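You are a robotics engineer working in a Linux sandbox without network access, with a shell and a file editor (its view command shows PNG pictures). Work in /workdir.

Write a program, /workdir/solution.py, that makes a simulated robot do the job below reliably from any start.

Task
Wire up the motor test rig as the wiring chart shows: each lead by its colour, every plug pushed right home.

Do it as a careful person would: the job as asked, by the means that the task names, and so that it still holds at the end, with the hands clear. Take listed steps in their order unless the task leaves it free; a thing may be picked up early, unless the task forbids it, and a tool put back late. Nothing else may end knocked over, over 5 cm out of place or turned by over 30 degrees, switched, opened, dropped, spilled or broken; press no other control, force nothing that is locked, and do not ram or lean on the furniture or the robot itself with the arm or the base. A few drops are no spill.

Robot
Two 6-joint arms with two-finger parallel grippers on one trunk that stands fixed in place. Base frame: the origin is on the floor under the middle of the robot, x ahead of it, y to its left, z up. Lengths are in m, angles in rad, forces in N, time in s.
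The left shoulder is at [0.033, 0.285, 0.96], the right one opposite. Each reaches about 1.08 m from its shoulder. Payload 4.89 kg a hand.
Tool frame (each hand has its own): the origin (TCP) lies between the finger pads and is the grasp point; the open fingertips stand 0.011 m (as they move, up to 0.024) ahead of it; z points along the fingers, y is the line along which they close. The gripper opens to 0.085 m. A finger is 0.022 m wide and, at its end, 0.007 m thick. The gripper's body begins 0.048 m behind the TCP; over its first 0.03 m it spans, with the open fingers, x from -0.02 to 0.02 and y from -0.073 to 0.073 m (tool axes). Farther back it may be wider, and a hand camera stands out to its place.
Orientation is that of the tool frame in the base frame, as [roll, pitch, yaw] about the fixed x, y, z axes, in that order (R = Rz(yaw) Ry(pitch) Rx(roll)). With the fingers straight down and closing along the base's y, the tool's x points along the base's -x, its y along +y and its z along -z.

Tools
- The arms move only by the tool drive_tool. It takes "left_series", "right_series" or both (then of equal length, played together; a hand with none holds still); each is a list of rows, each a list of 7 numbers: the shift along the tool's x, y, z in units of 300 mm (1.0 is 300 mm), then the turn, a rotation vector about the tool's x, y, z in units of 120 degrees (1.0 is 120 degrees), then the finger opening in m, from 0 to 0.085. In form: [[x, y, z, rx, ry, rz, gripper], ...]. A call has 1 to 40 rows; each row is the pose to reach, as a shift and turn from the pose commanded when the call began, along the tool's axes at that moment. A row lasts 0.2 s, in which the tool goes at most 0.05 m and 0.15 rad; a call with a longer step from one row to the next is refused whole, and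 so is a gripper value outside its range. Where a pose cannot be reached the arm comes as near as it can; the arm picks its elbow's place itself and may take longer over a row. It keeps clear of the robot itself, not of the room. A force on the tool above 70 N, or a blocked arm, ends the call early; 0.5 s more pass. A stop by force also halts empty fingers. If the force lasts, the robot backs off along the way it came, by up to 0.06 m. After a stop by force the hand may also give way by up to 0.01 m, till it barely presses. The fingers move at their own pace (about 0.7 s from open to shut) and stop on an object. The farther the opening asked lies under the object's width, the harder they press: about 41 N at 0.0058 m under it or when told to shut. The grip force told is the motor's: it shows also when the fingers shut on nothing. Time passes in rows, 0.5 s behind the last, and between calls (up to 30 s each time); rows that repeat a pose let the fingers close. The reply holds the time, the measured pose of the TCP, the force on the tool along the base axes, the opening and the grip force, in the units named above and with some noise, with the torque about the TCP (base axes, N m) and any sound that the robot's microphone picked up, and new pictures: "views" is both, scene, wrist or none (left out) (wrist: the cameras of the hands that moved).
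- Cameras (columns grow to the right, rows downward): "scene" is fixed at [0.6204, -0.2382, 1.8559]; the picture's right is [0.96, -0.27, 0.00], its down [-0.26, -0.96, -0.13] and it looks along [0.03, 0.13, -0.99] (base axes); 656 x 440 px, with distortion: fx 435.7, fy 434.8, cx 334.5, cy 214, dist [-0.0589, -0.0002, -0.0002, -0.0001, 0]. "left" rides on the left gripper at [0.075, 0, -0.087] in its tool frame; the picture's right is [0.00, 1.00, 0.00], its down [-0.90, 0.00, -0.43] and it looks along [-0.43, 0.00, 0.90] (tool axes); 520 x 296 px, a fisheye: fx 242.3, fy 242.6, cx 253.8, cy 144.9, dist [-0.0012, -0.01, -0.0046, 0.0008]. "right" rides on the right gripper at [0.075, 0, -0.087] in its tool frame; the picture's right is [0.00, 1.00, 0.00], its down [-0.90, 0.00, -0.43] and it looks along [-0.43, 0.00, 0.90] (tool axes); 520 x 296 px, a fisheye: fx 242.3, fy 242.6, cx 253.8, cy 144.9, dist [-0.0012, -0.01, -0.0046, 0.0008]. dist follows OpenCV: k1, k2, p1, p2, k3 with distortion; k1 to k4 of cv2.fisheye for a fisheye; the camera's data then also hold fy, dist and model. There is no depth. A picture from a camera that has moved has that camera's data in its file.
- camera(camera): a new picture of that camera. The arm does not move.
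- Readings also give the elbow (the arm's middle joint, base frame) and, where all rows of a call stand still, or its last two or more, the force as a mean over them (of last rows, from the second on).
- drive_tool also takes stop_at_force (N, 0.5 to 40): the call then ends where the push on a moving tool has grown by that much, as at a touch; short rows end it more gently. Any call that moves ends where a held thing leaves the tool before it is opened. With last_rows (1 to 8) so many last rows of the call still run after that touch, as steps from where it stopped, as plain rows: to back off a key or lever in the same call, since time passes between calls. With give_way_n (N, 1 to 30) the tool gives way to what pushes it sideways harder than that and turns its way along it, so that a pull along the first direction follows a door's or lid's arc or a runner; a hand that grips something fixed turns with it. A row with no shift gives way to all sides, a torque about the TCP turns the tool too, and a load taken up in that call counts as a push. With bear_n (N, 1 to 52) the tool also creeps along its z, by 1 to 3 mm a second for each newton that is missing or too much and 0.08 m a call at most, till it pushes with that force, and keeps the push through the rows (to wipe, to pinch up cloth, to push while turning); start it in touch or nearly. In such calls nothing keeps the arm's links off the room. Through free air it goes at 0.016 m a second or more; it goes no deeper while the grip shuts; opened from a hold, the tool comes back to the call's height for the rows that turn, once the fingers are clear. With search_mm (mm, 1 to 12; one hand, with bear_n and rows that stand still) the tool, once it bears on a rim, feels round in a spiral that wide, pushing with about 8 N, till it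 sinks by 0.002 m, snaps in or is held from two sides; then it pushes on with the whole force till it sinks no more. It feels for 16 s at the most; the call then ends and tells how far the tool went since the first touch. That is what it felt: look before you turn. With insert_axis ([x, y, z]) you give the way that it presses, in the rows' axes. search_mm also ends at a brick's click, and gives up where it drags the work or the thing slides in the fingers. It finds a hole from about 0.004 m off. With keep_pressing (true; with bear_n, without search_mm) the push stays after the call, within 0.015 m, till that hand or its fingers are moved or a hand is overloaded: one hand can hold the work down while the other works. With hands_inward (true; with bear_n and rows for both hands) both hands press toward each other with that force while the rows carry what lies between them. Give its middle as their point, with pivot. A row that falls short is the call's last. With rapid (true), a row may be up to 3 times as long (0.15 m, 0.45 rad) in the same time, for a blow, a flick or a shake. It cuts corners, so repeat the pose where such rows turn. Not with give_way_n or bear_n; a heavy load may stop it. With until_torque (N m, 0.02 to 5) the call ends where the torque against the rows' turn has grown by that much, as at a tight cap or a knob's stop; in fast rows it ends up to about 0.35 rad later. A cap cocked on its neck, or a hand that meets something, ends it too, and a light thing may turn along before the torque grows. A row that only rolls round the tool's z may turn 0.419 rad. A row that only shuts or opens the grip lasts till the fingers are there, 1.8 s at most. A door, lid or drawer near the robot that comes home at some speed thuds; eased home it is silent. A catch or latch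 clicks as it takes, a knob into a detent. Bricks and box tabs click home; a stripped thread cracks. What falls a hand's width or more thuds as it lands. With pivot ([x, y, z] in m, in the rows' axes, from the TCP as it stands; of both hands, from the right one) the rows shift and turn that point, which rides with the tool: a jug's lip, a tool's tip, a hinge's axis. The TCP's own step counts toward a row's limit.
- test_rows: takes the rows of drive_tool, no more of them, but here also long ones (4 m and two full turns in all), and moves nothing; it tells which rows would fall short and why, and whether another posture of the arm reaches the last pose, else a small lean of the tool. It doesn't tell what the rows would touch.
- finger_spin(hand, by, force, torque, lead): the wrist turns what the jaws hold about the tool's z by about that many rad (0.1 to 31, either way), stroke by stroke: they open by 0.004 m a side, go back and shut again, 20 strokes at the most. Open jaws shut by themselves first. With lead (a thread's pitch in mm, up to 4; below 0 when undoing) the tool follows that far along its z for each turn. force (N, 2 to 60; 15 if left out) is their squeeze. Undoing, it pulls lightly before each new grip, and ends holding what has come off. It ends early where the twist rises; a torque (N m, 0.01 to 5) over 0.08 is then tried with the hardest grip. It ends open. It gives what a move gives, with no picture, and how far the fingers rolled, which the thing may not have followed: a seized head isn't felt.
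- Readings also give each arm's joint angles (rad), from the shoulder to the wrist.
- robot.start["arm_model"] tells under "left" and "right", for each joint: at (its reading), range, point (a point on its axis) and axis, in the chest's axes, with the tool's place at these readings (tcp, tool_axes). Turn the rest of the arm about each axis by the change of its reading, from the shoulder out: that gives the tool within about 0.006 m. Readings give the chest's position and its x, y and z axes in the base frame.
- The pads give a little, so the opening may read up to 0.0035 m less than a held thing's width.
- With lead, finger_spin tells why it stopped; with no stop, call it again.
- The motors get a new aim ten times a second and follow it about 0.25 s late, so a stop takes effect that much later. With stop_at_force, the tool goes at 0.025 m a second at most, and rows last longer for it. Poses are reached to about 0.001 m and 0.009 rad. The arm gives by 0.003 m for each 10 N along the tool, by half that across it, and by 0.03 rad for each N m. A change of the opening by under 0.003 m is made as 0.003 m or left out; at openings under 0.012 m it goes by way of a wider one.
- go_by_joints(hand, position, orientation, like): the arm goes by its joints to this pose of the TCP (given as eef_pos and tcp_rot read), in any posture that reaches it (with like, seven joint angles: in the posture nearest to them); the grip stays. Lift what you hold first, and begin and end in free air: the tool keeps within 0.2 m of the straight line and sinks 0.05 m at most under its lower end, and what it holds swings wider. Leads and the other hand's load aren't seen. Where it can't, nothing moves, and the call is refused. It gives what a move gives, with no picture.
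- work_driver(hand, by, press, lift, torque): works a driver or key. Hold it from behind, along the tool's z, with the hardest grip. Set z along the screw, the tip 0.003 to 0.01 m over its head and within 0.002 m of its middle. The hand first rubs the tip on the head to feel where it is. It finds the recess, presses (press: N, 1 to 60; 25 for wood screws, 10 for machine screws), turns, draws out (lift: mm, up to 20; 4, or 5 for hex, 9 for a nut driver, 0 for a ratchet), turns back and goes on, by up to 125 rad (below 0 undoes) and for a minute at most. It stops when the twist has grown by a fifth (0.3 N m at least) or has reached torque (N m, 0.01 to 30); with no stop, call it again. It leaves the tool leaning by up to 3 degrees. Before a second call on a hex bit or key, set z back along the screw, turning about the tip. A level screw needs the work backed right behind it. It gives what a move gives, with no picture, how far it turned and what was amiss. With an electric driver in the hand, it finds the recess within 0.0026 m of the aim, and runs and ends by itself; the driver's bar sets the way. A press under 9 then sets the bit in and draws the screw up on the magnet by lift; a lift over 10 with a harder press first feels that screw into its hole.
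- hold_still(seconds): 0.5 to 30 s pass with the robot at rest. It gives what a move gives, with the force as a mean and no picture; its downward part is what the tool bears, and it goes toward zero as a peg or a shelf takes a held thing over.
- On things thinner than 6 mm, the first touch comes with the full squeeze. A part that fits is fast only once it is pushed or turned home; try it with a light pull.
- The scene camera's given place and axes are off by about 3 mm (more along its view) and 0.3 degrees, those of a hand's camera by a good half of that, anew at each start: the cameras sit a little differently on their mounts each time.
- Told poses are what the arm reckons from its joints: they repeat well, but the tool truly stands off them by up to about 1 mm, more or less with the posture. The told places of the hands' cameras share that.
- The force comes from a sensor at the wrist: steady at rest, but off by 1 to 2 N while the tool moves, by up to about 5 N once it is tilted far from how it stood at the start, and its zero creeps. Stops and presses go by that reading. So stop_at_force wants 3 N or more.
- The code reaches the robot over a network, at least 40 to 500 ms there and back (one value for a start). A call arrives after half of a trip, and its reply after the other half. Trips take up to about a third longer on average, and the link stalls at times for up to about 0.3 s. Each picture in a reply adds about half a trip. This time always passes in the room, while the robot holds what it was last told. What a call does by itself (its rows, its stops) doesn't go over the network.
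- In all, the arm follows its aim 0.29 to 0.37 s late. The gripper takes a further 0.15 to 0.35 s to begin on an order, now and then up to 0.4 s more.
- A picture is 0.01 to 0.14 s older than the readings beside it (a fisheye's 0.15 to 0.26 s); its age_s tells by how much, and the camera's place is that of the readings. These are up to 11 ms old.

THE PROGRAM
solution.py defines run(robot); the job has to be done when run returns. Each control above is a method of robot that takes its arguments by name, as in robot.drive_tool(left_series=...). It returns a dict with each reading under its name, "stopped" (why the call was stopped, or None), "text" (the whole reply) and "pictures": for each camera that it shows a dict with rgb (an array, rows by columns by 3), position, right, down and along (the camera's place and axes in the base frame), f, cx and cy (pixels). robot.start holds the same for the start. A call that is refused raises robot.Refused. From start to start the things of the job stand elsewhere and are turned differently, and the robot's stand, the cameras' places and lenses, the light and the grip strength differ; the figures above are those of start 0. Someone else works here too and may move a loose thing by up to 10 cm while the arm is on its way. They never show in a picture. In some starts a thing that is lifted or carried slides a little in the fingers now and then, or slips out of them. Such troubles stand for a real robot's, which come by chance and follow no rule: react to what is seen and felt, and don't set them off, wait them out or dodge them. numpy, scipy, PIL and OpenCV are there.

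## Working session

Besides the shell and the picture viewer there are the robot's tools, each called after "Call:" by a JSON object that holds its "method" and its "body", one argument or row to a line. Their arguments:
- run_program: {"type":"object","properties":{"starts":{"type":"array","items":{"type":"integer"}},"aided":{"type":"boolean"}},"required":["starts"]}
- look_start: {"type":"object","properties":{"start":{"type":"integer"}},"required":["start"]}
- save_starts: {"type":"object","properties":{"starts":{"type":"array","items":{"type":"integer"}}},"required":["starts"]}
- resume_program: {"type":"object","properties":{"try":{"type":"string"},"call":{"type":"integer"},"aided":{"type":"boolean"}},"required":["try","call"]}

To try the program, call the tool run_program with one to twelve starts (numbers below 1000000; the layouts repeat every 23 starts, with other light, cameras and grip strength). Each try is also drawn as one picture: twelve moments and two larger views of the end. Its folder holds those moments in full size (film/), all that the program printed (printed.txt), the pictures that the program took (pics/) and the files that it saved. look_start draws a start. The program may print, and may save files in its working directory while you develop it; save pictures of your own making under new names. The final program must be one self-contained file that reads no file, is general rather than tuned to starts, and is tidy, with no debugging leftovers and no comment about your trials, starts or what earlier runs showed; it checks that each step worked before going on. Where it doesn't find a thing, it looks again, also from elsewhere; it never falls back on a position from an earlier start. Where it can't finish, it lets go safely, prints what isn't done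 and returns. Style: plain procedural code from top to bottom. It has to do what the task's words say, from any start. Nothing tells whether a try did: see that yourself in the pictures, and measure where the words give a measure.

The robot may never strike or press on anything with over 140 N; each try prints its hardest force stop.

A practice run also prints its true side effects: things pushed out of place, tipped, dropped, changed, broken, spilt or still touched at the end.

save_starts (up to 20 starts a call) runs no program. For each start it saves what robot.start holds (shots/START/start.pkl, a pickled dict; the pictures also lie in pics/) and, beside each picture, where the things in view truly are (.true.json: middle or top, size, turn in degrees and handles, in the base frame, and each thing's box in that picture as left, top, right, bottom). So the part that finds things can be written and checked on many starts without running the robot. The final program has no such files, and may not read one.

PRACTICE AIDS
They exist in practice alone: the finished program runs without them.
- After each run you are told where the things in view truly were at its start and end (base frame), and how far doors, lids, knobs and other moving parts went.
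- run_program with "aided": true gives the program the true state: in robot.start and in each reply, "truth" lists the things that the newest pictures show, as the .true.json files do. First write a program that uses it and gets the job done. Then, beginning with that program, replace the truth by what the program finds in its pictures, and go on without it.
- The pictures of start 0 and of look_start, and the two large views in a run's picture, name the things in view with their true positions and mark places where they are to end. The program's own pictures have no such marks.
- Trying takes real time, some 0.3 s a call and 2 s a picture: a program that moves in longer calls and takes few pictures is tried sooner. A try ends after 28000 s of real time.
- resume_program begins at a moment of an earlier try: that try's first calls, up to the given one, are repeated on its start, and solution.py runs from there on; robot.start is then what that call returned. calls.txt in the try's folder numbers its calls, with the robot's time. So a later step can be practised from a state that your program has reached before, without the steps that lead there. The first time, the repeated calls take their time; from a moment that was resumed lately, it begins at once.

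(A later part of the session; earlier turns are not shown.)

View /workdir/tmp/m0.png

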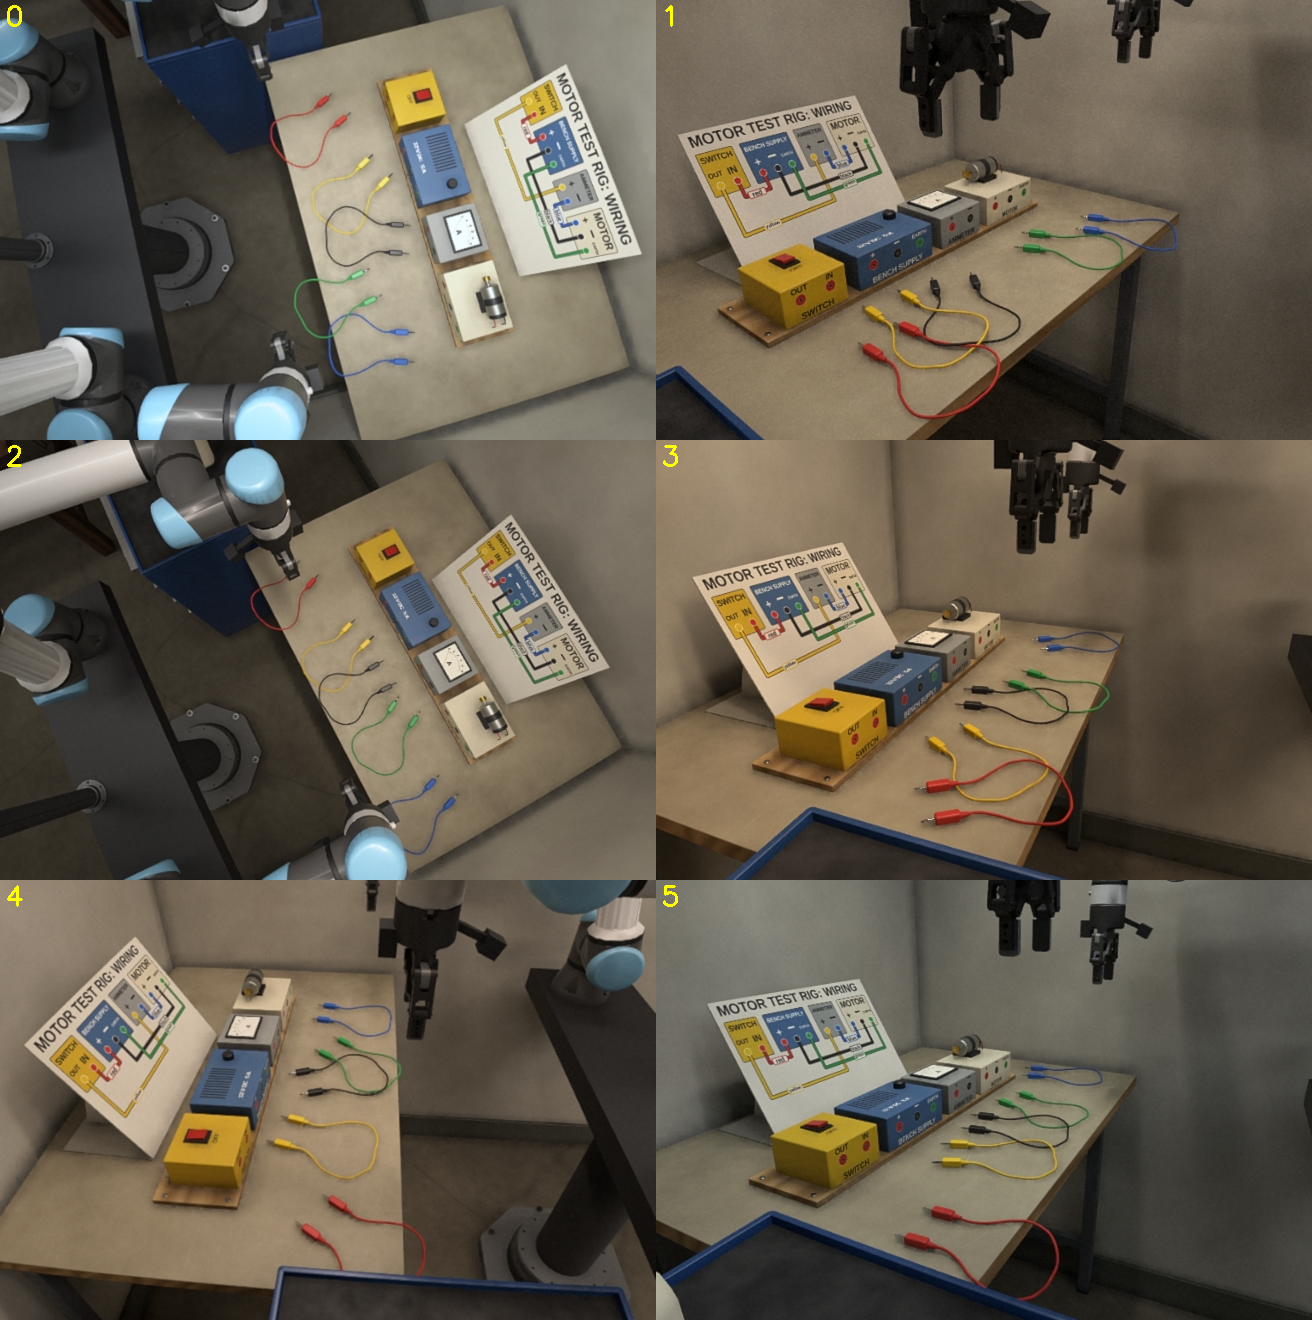

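View /workdir/tmp/m1.png

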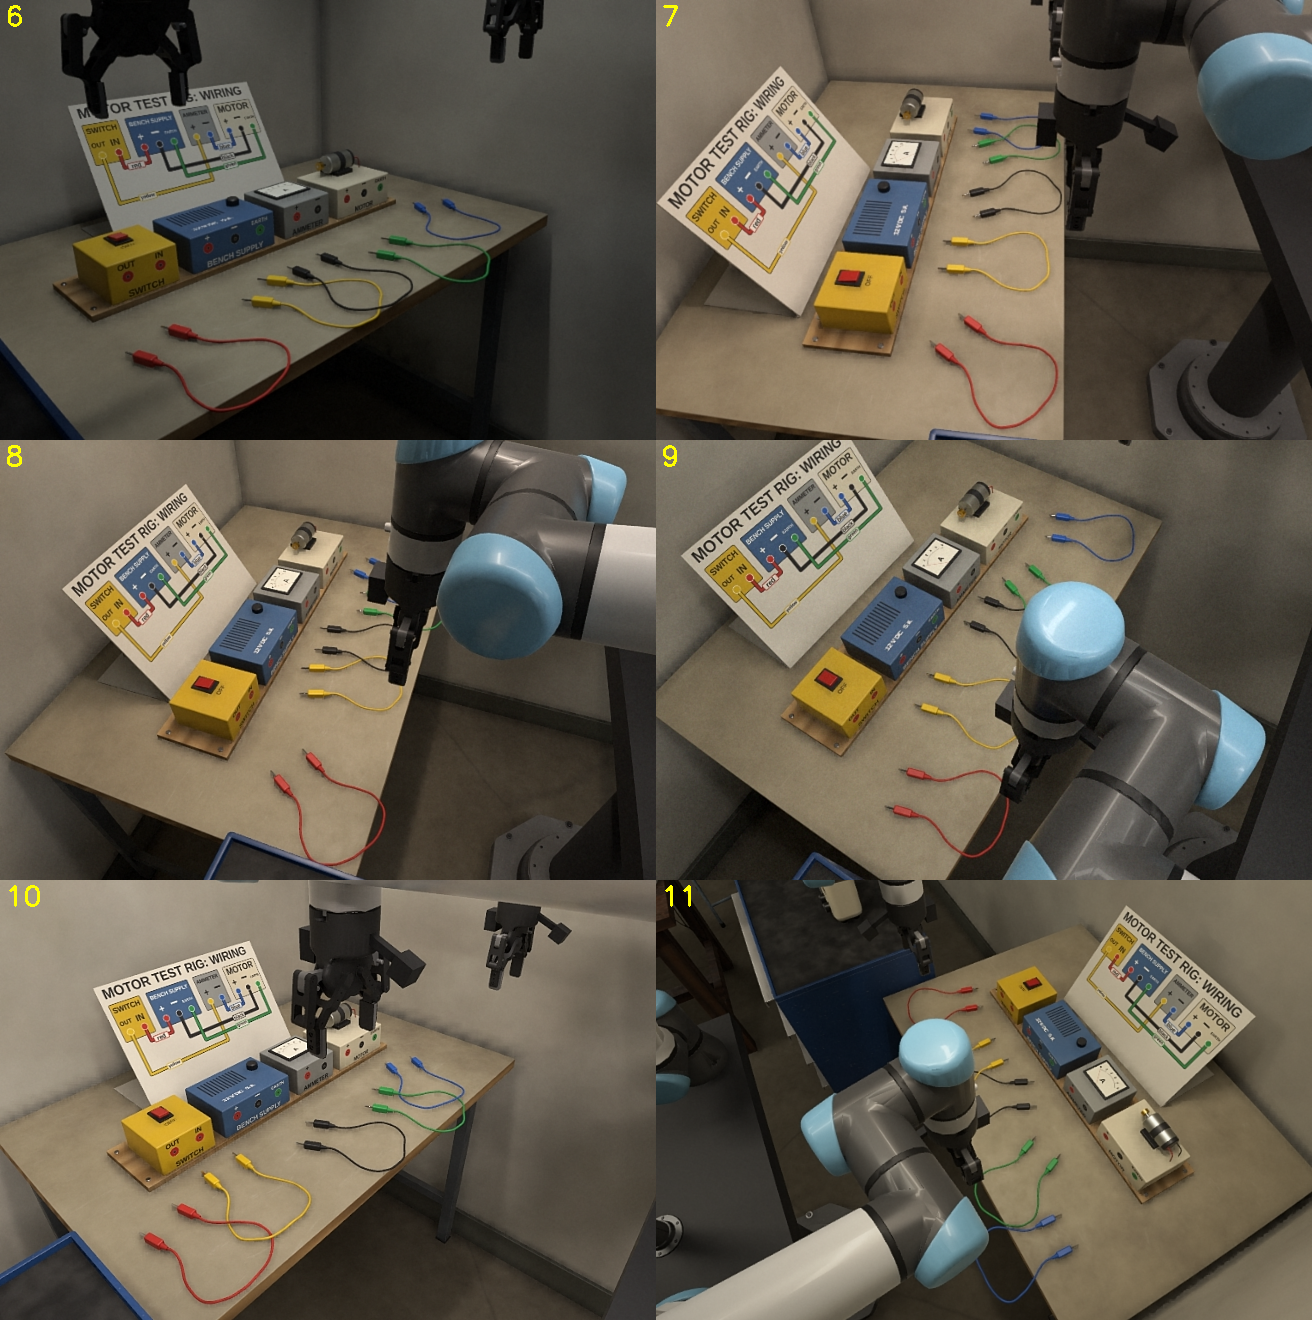

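View /workdir/tmp/m2.png

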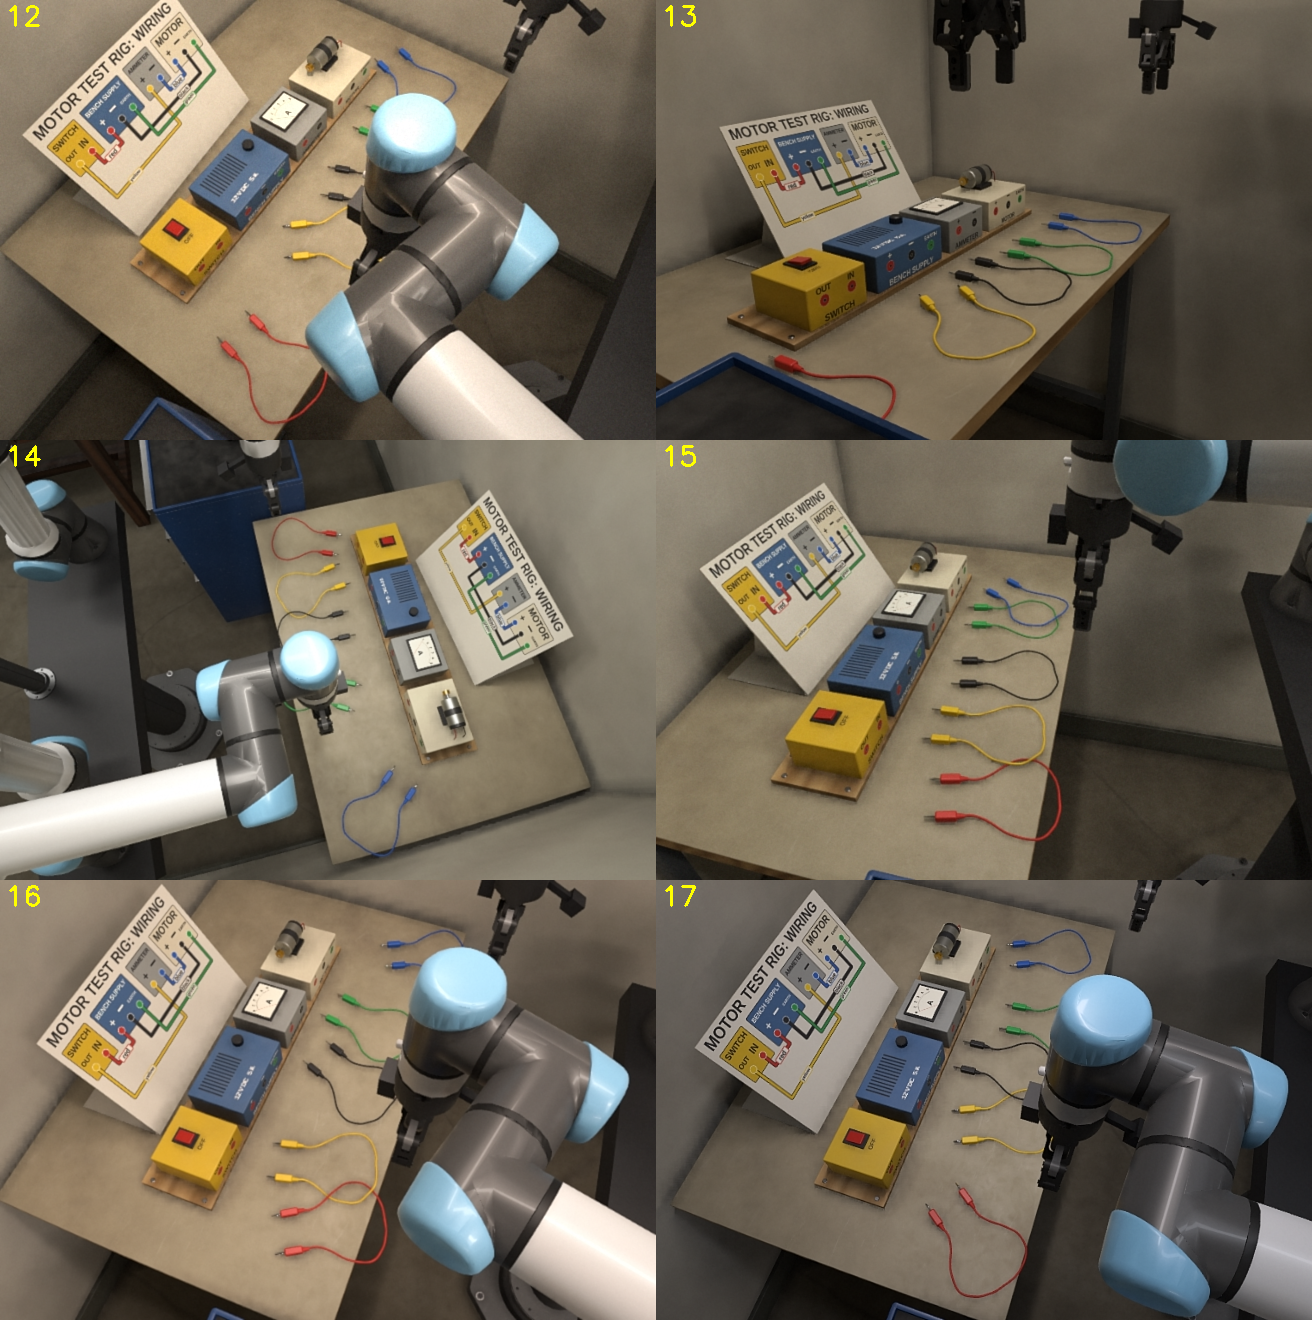

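View /workdir/tmp/m3.png

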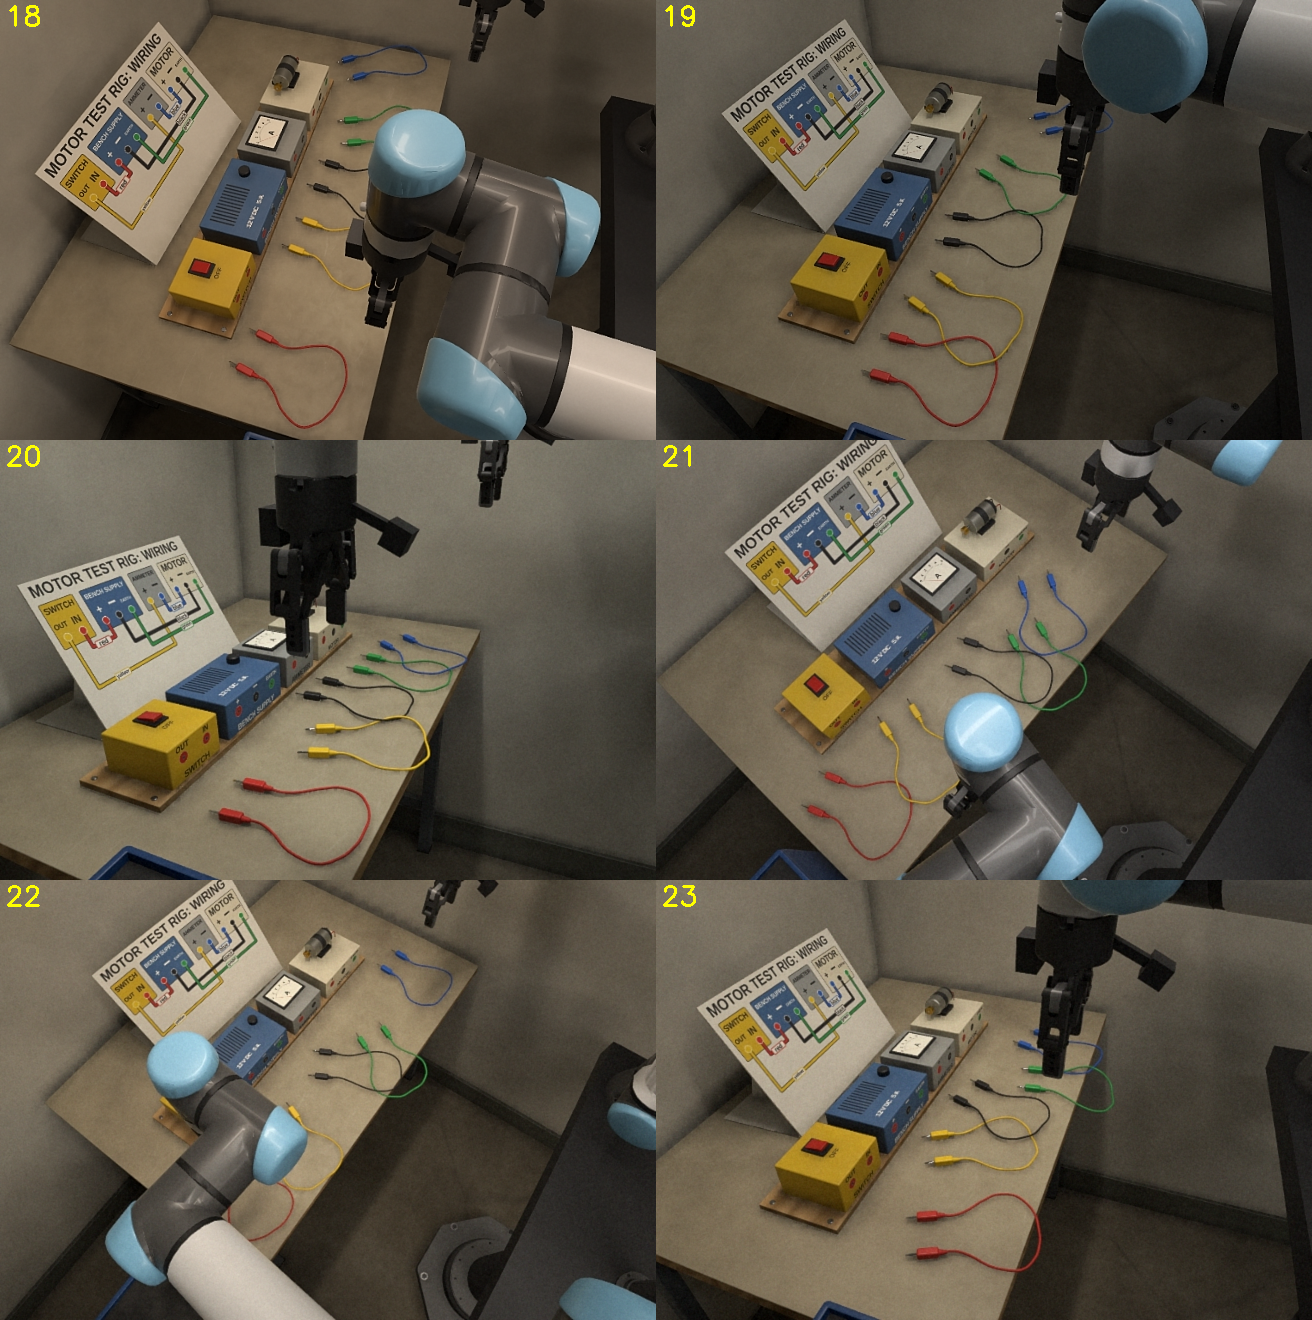

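```bash
cd /workdir; python3 -c "
import cv2, numpy as np
a=cv2.imread('shots/1/pics/000_scene.png')[80:350,10:400]
cv2.imwrite('tmp/z.png',cv2.resize(a,None,fx=3.5,fy=3.5,interpolation=cv2.INTER_CUBIC))
import json,pickle
for s in range(25):
    th={}
    for c in ['scene','left','right']:
        for t in json.load(open(f'shots/{s}/pics/000_{c}.true.json'))['things']:
            th[(t['name'],tuple(t['centre']))]=t
    d=pickle.load(open(f'shots/{s}/start.pkl','rb'))
    print(s,'L',d['left_eef_pos'],d['left_tcp_rot'],'R',d['right_eef_pos'],d['right_tcp_rot'],'cam',d['pictures']['scene']['position'], d['pictures']['left']['f'])
    print('   ',' '.join(f\"{k[0][:3]}({t['centre'][0]:.2f},{t['centre'][1]:.2f},{t['centre'][2]:.3f},{t['yaw']:.0f})\" for k,t in th.items() if 'plug' in k[0]), set(k[0] for k in th if 'plug' not in k[0] and 'lead' not in k[0]))
"
```

```text
0 L [0.5894, 0.1792, 1.1077] [-3.14, 0.0, 3.14] R [0.5013, -0.3876, 1.066] [-3.14, 0.002, -3.141] cam [ 0.6204 -0.2382  1.8559] 242.3
    red(0.71,0.20,0.747,-64) red(0.74,0.14,0.747,-64) yel(0.77,0.01,0.747,-61) yel(0.81,-0.05,0.747,-60) bla(0.81,-0.17,0.747,-109) bla(0.79,-0.24,0.747,-109) gre(0.68,-0.26,0.747,-80) gre(0.69,-0.33,0.747,-80) blu(0.74,-0.43,0.747,-107) blu(0.72,-0.50,0.747,-107) set()
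1 L [0.5578, 0.2082, 1.1099] [-3.141, 0.0, 3.142] R [0.6056, -0.3188, 1.1252] [-3.142, 0.002, 3.142] cam [0.1908 0.6294 1.2344] 242.3
    red(0.73,0.23,0.747,-92) red(0.73,0.16,0.747,-89) yel(0.81,0.16,0.747,-96) yel(0.80,0.09,0.747,-97) bla(0.79,0.03,0.747,-127) bla(0.74,-0.03,0.747,-127) gre(0.74,-0.19,0.747,-65) gre(0.77,-0.26,0.747,-65) blu(0.69,-0.34,0.747,-69) blu(0.71,-0.41,0.747,-69) set()
2 L [0.6449, 0.2356, 1.084] [3.141, 0.0, 3.14] R [0.5518, -0.2979, 1.0746] [-3.141, 0.0, -3.142] cam [ 0.5903 -0.1226  1.8653] 242.3
    red(0.69,0.34,0.747,-67) red(0.72,0.27,0.747,-67) yel(0.75,0.10,0.747,-71) yel(0.77,0.03,0.747,-73) bla(0.76,-0.04,0.747,-87) bla(0.76,-0.11,0.747,-89) gre(0.75,-0.16,0.747,-62) gre(0.79,-0.22,0.747,-62) blu(0.74,-0.40,0.747,-73) blu(0.77,-0.46,0.747,-73) set()
3 L [0.6082, 0.1741, 1.0924] [3.142, 0.0, 3.142] R [0.6705, -0.3756, 1.0368] [-3.14, 0.0, 3.142] cam [0.4257 0.7954 1.1811] 242.3
    red(0.69,0.32,0.747,-53) red(0.73,0.26,0.747,-54) yel(0.78,0.14,0.747,-119) yel(0.75,0.08,0.747,-118) bla(0.79,-0.00,0.747,-78) bla(0.80,-0.07,0.747,-78) gre(0.74,-0.13,0.747,-105) gre(0.72,-0.20,0.747,-105) blu(0.72,-0.37,0.747,-55) blu(0.77,-0.43,0.747,-55) set()
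4 L [0.5903, 0.2228, 1.1019] [-3.142, 0.0, 3.141] R [0.6525, -0.3779, 1.0409] [-3.14, 0.0, 3.141] cam [0.6535 0.7544 1.4364] 242.3
    red(0.73,0.35,0.747,-123) red(0.69,0.29,0.747,-123) yel(0.81,0.16,0.747,-104) yel(0.79,0.09,0.747,-104) bla(0.76,0.00,0.747,-71) bla(0.80,-0.06,0.747,-70) gre(0.75,-0.14,0.747,-125) gre(0.71,-0.20,0.747,-127) blu(0.77,-0.29,0.747,-99) blu(0.76,-0.36,0.747,-99) set()
5 L [0.5659, 0.2285, 1.1232] [-3.142, 0.0, 3.142] R [0.623, -0.3417, 1.0286] [-3.14, 0.002, 3.141] cam [0.3369 0.7657 1.155 ] 242.3
    red(0.68,0.32,0.747,-87) red(0.69,0.25,0.747,-87) yel(0.76,0.11,0.747,-65) yel(0.79,0.04,0.747,-68) bla(0.79,-0.04,0.747,-80) bla(0.81,-0.11,0.747,-79) gre(0.80,-0.21,0.747,-108) gre(0.78,-0.28,0.747,-108) blu(0.82,-0.43,0.747,-74) blu(0.84,-0.49,0.747,-74) set()
6 L [0.6678, 0.2888, 1.0864] [-3.142, 0.0, 3.142] R [0.5327, -0.2722, 1.1056] [-3.141, 0.0, -3.142] cam [0.086  0.5829 1.1902] 242.3
    red(0.72,0.31,0.747,-70) red(0.74,0.24,0.747,-70) yel(0.72,0.11,0.747,-58) yel(0.76,0.05,0.747,-58) bla(0.76,-0.00,0.747,-87) bla(0.76,-0.08,0.747,-87) gre(0.69,-0.15,0.747,-69) gre(0.72,-0.22,0.747,-69) blu(0.80,-0.41,0.747,-117) blu(0.77,-0.47,0.747,-117) set()
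7 L [0.5927, 0.2543, 1.0751] [-3.141, -0.002, 3.14] R [0.6183, -0.2205, 1.0494] [-3.142, 0.0, 3.141] cam [0.6478 0.709  1.4799] 242.3
    red(0.78,0.29,0.747,-124) red(0.74,0.23,0.747,-124) yel(0.79,0.12,0.747,-88) yel(0.79,0.05,0.747,-88) bla(0.74,-0.04,0.747,-64) bla(0.77,-0.10,0.747,-64) gre(0.74,-0.22,0.747,-61) gre(0.78,-0.29,0.747,-61) blu(0.80,-0.34,0.747,-97) blu(0.79,-0.42,0.747,-97) set()
8 L [0.5725, 0.1964, 1.063] [3.142, 0.002, -3.14] R [0.6413, -0.431, 1.0373] [-3.142, 0.0, 3.142] cam [0.5253 0.6181 1.4888] 242.3
    red(0.75,0.27,0.747,-121) red(0.71,0.21,0.747,-121) yel(0.77,0.07,0.747,-71) yel(0.79,-0.00,0.747,-71) bla(0.78,-0.06,0.747,-79) bla(0.80,-0.13,0.747,-79) gre(0.73,-0.22,0.747,-80) gre(0.74,-0.29,0.747,-80) blu(0.80,-0.37,0.747,-109) blu(0.78,-0.44,0.747,-109) set()
9 L [0.5095, 0.2336, 1.0882] [-3.141, 0.0, -3.142] R [0.6521, -0.3796, 1.1095] [-3.14, 0.002, -3.142] cam [0.4487 0.4415 1.6964] 242.3
    red(0.71,0.34,0.747,-74) red(0.73,0.27,0.747,-74) yel(0.78,0.15,0.747,-76) yel(0.80,0.08,0.747,-76) bla(0.80,-0.07,0.747,-84) bla(0.81,-0.14,0.747,-83) gre(0.79,-0.20,0.747,-113) gre(0.77,-0.27,0.747,-107) blu(0.77,-0.38,0.747,-70) blu(0.80,-0.45,0.747,-70) set()
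10 L [0.5371, 0.1611, 1.1059] [-3.142, 0.002, -3.14] R [0.5406, -0.3256, 1.0416] [3.141, 0.0, -3.141] cam [0.1961 0.569  1.3761] 242.3
    red(0.76,0.37,0.747,-78) red(0.77,0.30,0.747,-77) yel(0.80,0.22,0.747,-93) yel(0.80,0.15,0.747,-92) bla(0.73,0.04,0.747,-62) bla(0.77,-0.03,0.747,-62) gre(0.71,-0.15,0.747,-65) gre(0.74,-0.22,0.747,-66) blu(0.79,-0.32,0.747,-115) blu(0.76,-0.39,0.747,-115) set()
11 L [0.6328, 0.2195, 1.0532] [-3.142, 0.0, 3.141] R [0.5192, -0.211, 1.0326] [3.142, 0.0, 3.14] cam [ 0.4485 -0.4668  1.6783] 242.3
    red(0.81,0.35,0.747,-105) red(0.79,0.28,0.747,-105) yel(0.77,0.15,0.747,-88) yel(0.76,0.08,0.747,-91) bla(0.79,-0.01,0.747,-116) bla(0.76,-0.07,0.747,-116) gre(0.71,-0.16,0.747,-68) gre(0.74,-0.23,0.747,-68) blu(0.66,-0.34,0.747,-93) blu(0.66,-0.41,0.747,-93) set()
12 L [0.5419, 0.1431, 1.0609] [-3.142, 0.0, -3.141] R [0.537, -0.2982, 1.0854] [-3.141, 0.0, 3.142] cam [0.4514 0.4038 1.7036] 242.3
    red(0.74,0.34,0.747,-100) red(0.73,0.27,0.747,-100) yel(0.74,0.11,0.747,-51) yel(0.78,0.06,0.747,-50) bla(0.75,-0.04,0.747,-67) bla(0.78,-0.11,0.747,-68) gre(0.79,-0.23,0.747,-81) gre(0.80,-0.30,0.747,-81) blu(0.86,-0.43,0.747,-110) blu(0.84,-0.50,0.747,-110) set()
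13 L [0.5984, 0.1775, 1.1214] [-3.141, 0.0, -3.142] R [0.5583, -0.3575, 1.0694] [3.142, 0.0, 3.142] cam [0.2603 0.715  1.176 ] 242.3
    red(0.84,0.37,0.747,-87) red(0.84,0.30,0.747,-87) yel(0.79,0.05,0.747,-119) yel(0.76,-0.01,0.747,-119) bla(0.80,-0.06,0.747,-87) bla(0.80,-0.13,0.747,-87) gre(0.77,-0.20,0.747,-80) gre(0.78,-0.27,0.747,-80) blu(0.77,-0.39,0.747,-85) blu(0.78,-0.46,0.747,-85) set()
14 L [0.6432, 0.2046, 1.0705] [-3.14, 0.002, -3.14] R [0.6329, -0.277, 1.0373] [3.141, 0.0, 3.141] cam [ 0.6221 -0.4364  1.8265] 242.3
    red(0.81,0.28,0.747,-114) red(0.78,0.22,0.747,-114) yel(0.78,0.17,0.747,-78) yel(0.79,0.10,0.747,-84) bla(0.76,0.02,0.747,-88) bla(0.76,-0.06,0.747,-91) gre(0.74,-0.20,0.747,-116) gre(0.70,-0.26,0.747,-121) blu(0.77,-0.45,0.747,-52) blu(0.81,-0.51,0.747,-52) set()
15 L [0.547, 0.1234, 1.0774] [-3.142, 0.0, 3.141] R [0.5445, -0.3247, 1.0771] [3.141, 0.0, -3.142] cam [0.5411 0.6817 1.4318] 242.3
    red(0.72,0.26,0.747,-75) red(0.73,0.19,0.747,-76) yel(0.77,0.11,0.747,-82) yel(0.78,0.04,0.747,-87) bla(0.77,-0.04,0.747,-78) bla(0.78,-0.11,0.747,-78) gre(0.79,-0.24,0.747,-79) gre(0.81,-0.31,0.747,-79) blu(0.79,-0.39,0.747,-123) blu(0.75,-0.45,0.747,-122) set()
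16 L [0.5469, 0.1236, 1.0844] [-3.142, 0.0, 3.142] R [0.5094, -0.2344, 1.1062] [-3.14, 0.0, 3.138] cam [0.5468 0.4195 1.6944] 242.3
    red(0.69,0.28,0.747,-60) red(0.72,0.22,0.747,-59) yel(0.76,0.16,0.747,-76) yel(0.78,0.09,0.747,-76) bla(0.80,-0.10,0.747,-113) bla(0.77,-0.17,0.747,-113) gre(0.81,-0.24,0.747,-102) gre(0.79,-0.31,0.747,-102) blu(0.71,-0.45,0.747,-63) blu(0.74,-0.51,0.747,-63) set()
17 L [0.5709, 0.2294, 1.0975] [-3.141, 0.0, 3.142] R [0.5437, -0.2786, 1.0735] [-3.142, 0.0, 3.141] cam [0.5843 0.4831 1.7022] 242.3
    red(0.76,0.30,0.747,-126) red(0.72,0.24,0.747,-126) yel(0.75,0.13,0.747,-66) yel(0.78,0.06,0.747,-66) bla(0.81,-0.03,0.747,-87) bla(0.82,-0.10,0.747,-87) gre(0.75,-0.17,0.747,-85) gre(0.75,-0.24,0.747,-85) blu(0.78,-0.37,0.747,-65) blu(0.81,-0.44,0.747,-65) set()
18 L [0.5973, 0.2145, 1.0772] [-3.14, 0.0, 3.142] R [0.5357, -0.3619, 1.0262] [-3.142, 0.0, -3.142] cam [0.5982 0.4791 1.6865] 242.3
    red(0.82,0.31,0.747,-101) red(0.81,0.24,0.747,-101) yel(0.81,0.05,0.747,-96) yel(0.80,-0.03,0.747,-96) bla(0.80,-0.12,0.747,-95) bla(0.80,-0.19,0.747,-95) gre(0.76,-0.26,0.747,-69) gre(0.79,-0.33,0.747,-69) blu(0.81,-0.48,0.747,-51) blu(0.85,-0.54,0.747,-51) set()
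19 L [0.5452, 0.1289, 1.1147] [-3.142, 0.0, 3.141] R [0.5846, -0.2859, 1.1084] [-3.142, 0.0, 3.142] cam [0.4967 0.611  1.503 ] 242.3
    red(0.80,0.31,0.747,-88) red(0.80,0.23,0.747,-87) yel(0.80,0.15,0.747,-110) yel(0.77,0.09,0.747,-111) bla(0.79,-0.00,0.747,-81) bla(0.80,-0.07,0.747,-81) gre(0.79,-0.23,0.747,-114) gre(0.76,-0.29,0.747,-115) blu(0.69,-0.43,0.747,-51) blu(0.73,-0.49,0.747,-51) set()
20 L [0.619, 0.2955, 1.0457] [-3.142, 0.0, 3.141] R [0.5274, -0.1898, 1.1238] [3.14, 0.002, -3.141] cam [0.3955 0.7608 1.2382] 242.3
    red(0.77,0.29,0.747,-85) red(0.78,0.21,0.747,-85) yel(0.72,0.10,0.747,-69) yel(0.74,0.03,0.747,-64) bla(0.82,-0.07,0.747,-84) bla(0.81,-0.14,0.747,-93) gre(0.77,-0.22,0.747,-93) gre(0.77,-0.29,0.747,-97) blu(0.77,-0.37,0.747,-122) blu(0.73,-0.44,0.747,-121) {'radio tuning knob'}
21 L [0.5364, 0.1628, 1.026] [3.142, 0.0, -3.141] R [0.6339, -0.2526, 1.1222] [3.142, 0.0, 3.141] cam [0.4554 0.2489 1.777 ] 242.3
    red(0.79,0.40,0.747,-71) red(0.81,0.34,0.747,-71) yel(0.80,0.19,0.747,-105) yel(0.78,0.12,0.747,-107) bla(0.77,-0.01,0.747,-70) bla(0.80,-0.08,0.747,-70) gre(0.72,-0.14,0.747,-114) gre(0.69,-0.21,0.747,-114) blu(0.80,-0.27,0.747,-125) blu(0.75,-0.33,0.747,-125) set()
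22 L [0.6875, 0.24, 1.0331] [-3.141, 0.0, -3.141] R [0.6612, -0.4171, 1.0563] [-3.142, 0.0, 3.141] cam [0.4199 0.3327 1.7265] 242.3
    red(0.79,0.28,0.747,-109) red(0.77,0.21,0.747,-109) yel(0.77,0.12,0.747,-109) yel(0.74,0.05,0.747,-109) bla(0.74,-0.06,0.747,-63) bla(0.78,-0.12,0.747,-63) gre(0.71,-0.21,0.747,-117) gre(0.68,-0.28,0.747,-117) blu(0.79,-0.46,0.747,-95) blu(0.79,-0.53,0.747,-95) set()
23 L [0.544, 0.1373, 1.1191] [-3.14, 0.002, 3.14] R [0.5615, -0.3684, 1.1115] [-3.138, 0.002, -3.14] cam [0.4643 0.6061 1.4071] 242.3
    red(0.71,0.20,0.747,-64) red(0.74,0.14,0.747,-64) yel(0.77,0.01,0.747,-61) yel(0.81,-0.05,0.747,-60) bla(0.81,-0.17,0.747,-109) bla(0.79,-0.24,0.747,-109) gre(0.68,-0.26,0.747,-80) gre(0.69,-0.33,0.747,-80) blu(0.74,-0.43,0.747,-107) blu(0.72,-0.50,0.747,-107) set()
24 L [0.6144, 0.2312, 1.1037] [3.142, 0.0, 3.142] R [0.5803, -0.2134, 1.0816] [-3.141, 0.0, -3.141] cam [ 0.5663 -0.307   1.8141] 242.3
    red(0.73,0.23,0.747,-92) red(0.73,0.16,0.747,-89) yel(0.81,0.16,0.747,-96) yel(0.80,0.09,0.747,-97) bla(0.79,0.03,0.747,-127) bla(0.74,-0.03,0.747,-127) gre(0.74,-0.19,0.747,-65) gre(0.77,-0.26,0.747,-65) blu(0.69,-0.34,0.747,-69) blu(0.71,-0.41,0.747,-69) set()
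```

View /workdir/tmp/z.png

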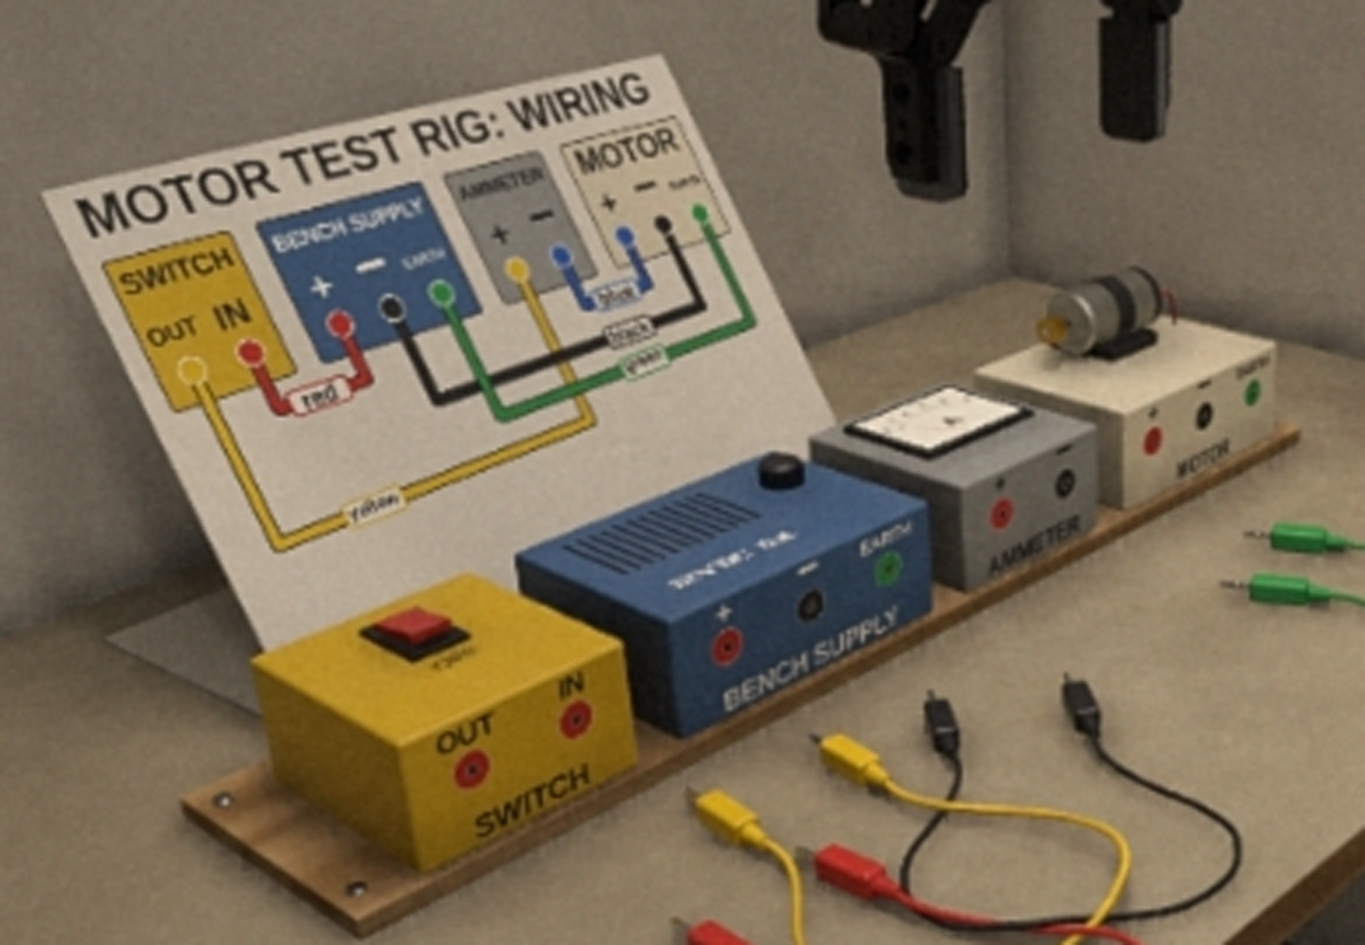

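```bash
cd /workdir; cat > base.py <<'EOF'
import numpy as np, cv2, pickle, os, time
from scipy.spatial.transform import Rotation as Rot

def pose(r, hand):
    return np.array(r[hand + '_eef_pos'], float), Rot.from_euler('xyz', r[hand + '_tcp_rot']).as_matrix()

def tool_rot(yaw=0.0, tilt=0.0):
    """fingers down, leaning ahead by tilt, heading yaw"""
    return Rot.from_euler('z', yaw).as_matrix() @ Rot.from_euler('y', -tilt).as_matrix() @ np.diag([-1., 1., -1.])

class S: pass
st = S()

def rows_to(p0, R0, pts, grip, step=0.045, turn=0.14):
    rows = []
    pa, Ra = p0, R0
    for pb, Rb in pts:
        pb = np.array(pb, float)
        rv = Rot.from_matrix(Ra.T @ Rb).as_rotvec()
        n = max(1, int(np.ceil(max(np.linalg.norm(pb - pa) / step, np.linalg.norm(rv) / turn))))
        for i in range(1, n + 1):
            p = pa + (pb - pa) * i / n
            R = Ra @ Rot.from_rotvec(rv * i / n).as_matrix()
            rows.append([*(R0.T @ (p - p0) / 0.3), *(Rot.from_matrix(R0.T @ R).as_rotvec() / np.radians(120)), grip])
        pa, Ra = pb, Rb
    return [[float(v) for v in r] for r in rows]

def move(robot, hand, pts, grip, hold=0, step=0.045, **kw):
    p0, R0 = pose(st.r, hand)
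    rows = rows_to(p0, R0, pts, grip, step)
    rows += [rows[-1]] * hold
    st.r = robot.drive_tool(**{hand + '_series': rows}, **kw)
    return st.r

def snap(robot, cam, name):
    r = robot.camera(camera=cam)
    pic = r['pictures'][cam]
    pickle.dump((pic, {k: v for k, v in st.r.items() if k != 'pictures'}), open(f'{name}.pkl', 'wb'))
    return pic
EOF
cat base.py > solution.py; cat >> solution.py <<'EOF'

def run(robot):
    st.r = robot.start
    print(os.getcwd(), os.listdir('.'))
    print(robot.start.get('truth'))
    t=time.time()
    for hand, ys in (('left', (0.12, 0.0, -0.1)), ('right', (-0.35, -0.2))):
        for y in ys:
            for z, tilt, x in ((0.98, 0.0, 0.82), (0.87, 0.4, 0.82)):
                r = move(robot, hand, [((x, y, z), tool_rot(0, tilt))], 0.085 if hand=='left' else 0.014, hold=2)
                print(time.time()-t)
                snap(robot, hand, f'{hand}_{y}_{z}')
                print(time.time()-t)
        print(r['text'])
        move(robot, hand, [((0.6, 0.35 if hand == 'left' else -0.45, 1.05), tool_rot())], 0.085)
    print(robot.camera(camera='scene').keys())
EOF
```

```text
(no output)
```

Call:
{"method": "run_program", "body": {
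  "starts": [0],
  "aided": true
}}

```text
start 0: the program ran to its end; ended at 33 s after 23 calls; force stops 0; side effects: none; picture: runs/003_start0/film.png
truly, at the start (base frame, m): red lead middle [0.614, 0.117, 0.742]; red plug middle [0.713, 0.205, 0.747], turned -64.0 degrees; red plug middle [0.744, 0.14, 0.747], turned -64.0 degrees; yellow lead middle [0.677, -0.08, 0.743]; yellow plug middle [0.77, 0.013, 0.747], turned -61.0 degrees; yellow plug middle [0.806, -0.049, 0.747], turned -60.0 degrees; black lead middle [0.678, -0.165, 0.744]; black plug middle [0.81, -0.172, 0.747], turned -109.0 degrees; black plug middle [0.786, -0.24, 0.747], turned -109.0 degrees; green lead middle [0.559, -0.318, 0.737]; green plug middle [0.678, -0.262, 0.747], turned -80.0 degrees; green plug middle [0.69, -0.333, 0.747], turned -80.0 degrees; blue lead middle [0.613, -0.43, 0.742]; blue plug middle [0.745, -0.433, 0.747], turned -107.0 degrees; blue plug middle [0.723, -0.502, 0.747], turned -107.0 degrees
truly, at the end (base frame, m): red lead middle [0.614, 0.117, 0.742]; red plug middle [0.713, 0.205, 0.747], turned -64.0 degrees; red plug middle [0.744, 0.14, 0.747], turned -64.0 degrees; yellow lead middle [0.677, -0.08, 0.743]; yellow plug middle [0.77, 0.013, 0.747], turned -61.0 degrees; yellow plug middle [0.806, -0.049, 0.747], turned -60.0 degrees; black lead middle [0.678, -0.165, 0.744]; black plug middle [0.81, -0.172, 0.747], turned -109.0 degrees; black plug middle [0.786, -0.24, 0.747], turned -109.0 degrees; green lead middle [0.559, -0.318, 0.737]; green plug middle [0.678, -0.262, 0.747], turned -80.0 degrees; green plug middle [0.69, -0.333, 0.747], turned -80.0 degrees; blue lead middle [0.613, -0.43, 0.742]; blue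 plug middle [0.745, -0.433, 0.747], turned -107.0 degrees; blue plug middle [0.723, -0.502, 0.747], turned -107.0 degrees
.491, 0.747], [0.71, -0.422, 0.747]], 'top_z': 0.747}, {'name': 'blue plug', 'centre': [0.745, -0.433, 0.747], 'size': [0.014, 0.014, 0.052], 'yaw': -107.0, 'tilt': 90, 'foot_top_z': [0.74, 0.754]}, {'name': 'blue plug', 'centre': [0.723, -0.502, 0.747], 'size': [0.014, 0.014, 0.052], 'yaw': -107.0, 'tilt': 90, 'foot_top_z': [0.74, 0.754]}]
2.5026774406433105
4.3024890422821045
6.226752758026123
8.22094440460205
10.401813268661499
11.757396936416626
13.621759176254272
14.978902578353882
17.077250003814697
18.48322319984436
20.22011113166809
21.519468545913696
clock: 14.7
left_eef_pos: [0.8199, -0.0991, 0.8699]
left_tcp_rot: [3.142, 0.396, 3.14]
left_contact_force: [0.5, 0.8, -0.2]
left_mean force: [0.95, 0.43, -0.42]
left_ft_torque: [-0.12, 0.05, -0.03]
left_gripper_width: 0.0851
left_grasp_force: 0.0
left_joint angles: [0.503, 1.038, 0.0, 0.836, 2.225, 1.758, 0.468]
left_elbow: [0.3769, 0.238, 1.1761]
right_eef_pos: [0.5013, -0.3877, 1.066]
right_tcp_rot: [-3.14, 0.002, -3.141]
right_contact_force: [0.1, 0.8, -1.1]
right_mean force: [0.28, 0.75, -1.05]
right_ft_torque: [-0.12, 0.02, 0.0]
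right_gripper_width: 0.0851
right_grasp_force: 0.1
right_joint angles: [-0.234, -0.152, 0.0, 1.908, 1.759, 1.573, -0.234]
right_elbow: [-0.0011, -0.398, 1.3799]
left joints allow a turn about the tool's z of: [3.491, -2.443]
chest position: [0.0, 0.0001, 0.96]
chest axes: [[1.0, 0.0, 0.0], [0.0, 1.0, 0.0], [0.0, 0.0, 1.0]]
27.570589065551758
29.04825210571289
30.81810212135315
33.01787877082825
35.113333225250244
36.59582495689392
38.45376753807068
40.63406705856323
clock: 28.8
left_eef_pos: [0.5987, 0.349, 1.0502]
left_tcp_rot: [-3.14, 0.005, -3.138]
left_contact_force: [-0.2, -0.4, 0.2]
left_mean force: [-0.26, -0.36, 0.13]
left_ft_torque: [0.04, -0.03, 0.01]
left_gripper_width: 0.0851
left_grasp_force: 0.1
left_joint angles: [-0.119, 0.103, 0.0, 1.702, 1.81, 1.567, -0.115]
left_elbow: [0.1041, 0.4181, 1.3829]
right_eef_pos: [0.8197, -0.1996, 0.8698]
right_tcp_rot: [-3.14, 0.394, -3.141]
right_contact_force: [0.1, -0.3, 0.8]
right_mean force: [0.37, -0.4, 1.09]
right_ft_torque: [0.03, 0.08, 0.03]
right_gripper_width: 0.014
right_grasp_force: 0.1
right_joint angles: [0.127, 0.71, 0.0, 1.477, 2.58, 1.621, 0.119]
right_elbow: [0.3339, -0.378, 1.2819]
right joints allow a turn about the tool's z of: [2.793, -3.142]
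chest position: [0.0, 0.0001, 0.96]
chest axes: [[1.0, 0.0, 0.0], [0.0, 1.0, 0.0], [0.0, 0.0, 1.0]]
dict_keys(['stopped', 'text', 'taken', 'truth', 'pictures'])
```

```bash
cd /workdir; ls -R runs/003_start0 | head -70; head -c 600 runs/003_start0/printed.txt; echo; cat runs/003_start0/calls.txt | head -8 | cut -c1-200
```

```text
runs/003_start0:
calls.txt
film
film.png
left_-0.1_0.87.pkl
left_-0.1_0.98.pkl
left_0.0_0.87.pkl
left_0.0_0.98.pkl
left_0.12_0.87.pkl
left_0.12_0.98.pkl
pics
printed.txt
right_-0.2_0.87.pkl
right_-0.2_0.98.pkl
right_-0.35_0.87.pkl
right_-0.35_0.98.pkl
solution.py

runs/003_start0/film:
00_0s.png
01_5s.png
02_5s.png
03_10s.png
04_19s.png
05_19s.png
06_24s.png
07_24s.png
08_29s.png
09_32s.png
10_32s.png
11_33s.png

runs/003_start0/pics:
000_left.json
000_left.png
000_right.json
000_right.png
000_scene.json
000_scene.png
002_left.json
002_left.png
005_left.json
005_left.png
007_left.json
007_left.png
009_left.json
009_left.png
012_left.json
012_left.png
014_left.json
014_left.png
018_right.json
018_right.png
021_right.json
021_right.png
023_right.json
023_right.png
026_right.json
026_right.png
028_scene.json
028_scene.png
/workdir/runs/003_start0 ['.link', 'solution.py', 'printed.txt', 'pics']
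[{'name': 'red lead', 'centre': [0.614, 0.117, 0.742], 'corners': [[0.681, 0.189, 0.747], [0.553, 0.165, 0.741], [0.604, 0.043, 0.742], [0.712, 0.124, 0.747]], 'top_z': 0.747}, {'name': 'red plug', 'centre': [0.713, 0.205, 0.747], 'size': [0.014, 0.014, 0.052], 'yaw': -64.0, 'tilt': 90, 'foot_top_z': [0.74, 0.754]}, {'name': 'red plug', 'centre': [0.744, 0.14, 0.747], 'size': [0.014, 0.014, 0.052], 'yaw': -64.0, 'tilt': 90, 'foot_top_z': [0.74, 0.754]}, {'name': 'yellow lead', 'centre': [0.677, -0.08, 0.743], 'corners': [
1 2.6 s drive_tool
2 3.0 s camera
3 5.1 s drive_tool
4 5.4 s camera
5 7.7 s drive_tool
6 8.0 s camera
7 10.1 s drive_tool
8 10.3 s camera
```

```bash
cd /workdir; cat > mont.py <<'EOF'
import sys, cv2, numpy as np
def mont(files, out, cols=2, scale=1.0, crop=None, label=True):
    ims=[]
    for f in files:
        im = cv2.imread(f) if isinstance(f,str) else f
        if crop: im = im[crop[1]:crop[3], crop[0]:crop[2]]
        im = cv2.resize(im,None,fx=scale,fy=scale,interpolation=cv2.INTER_CUBIC if scale>1 else cv2.INTER_AREA)
        if label and isinstance(f,str): cv2.putText(im,f.split('/')[-1][:-4],(3,14),0,0.5,(0,255,255),1)
        ims.append(im)
    h=max(i.shape[0] for i in ims); w=max(i.shape[1] for i in ims)
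    ims=[cv2.copyMakeBorder(i,0,h-i.shape[0],0,w-i.shape[1],0) for i in ims]
    while len(ims)%cols: ims.append(np.zeros_like(ims[0]))
    cv2.imwrite(out,np.vstack([np.hstack(ims[k:k+cols]) for k in range(0,len(ims),cols)]))
if __name__=='__main__':
    mont(sys.argv[4:],sys.argv[1],int(sys.argv[2]),float(sys.argv[3]))
EOF
cd runs/003_start0/pics; python3 ../../../mont.py /workdir/tmp/a.png 2 1.5 002_left.png 005_left.png 007_left.png 009_left.png 018_right.png 021_right.png
```

```text
(no output)
```

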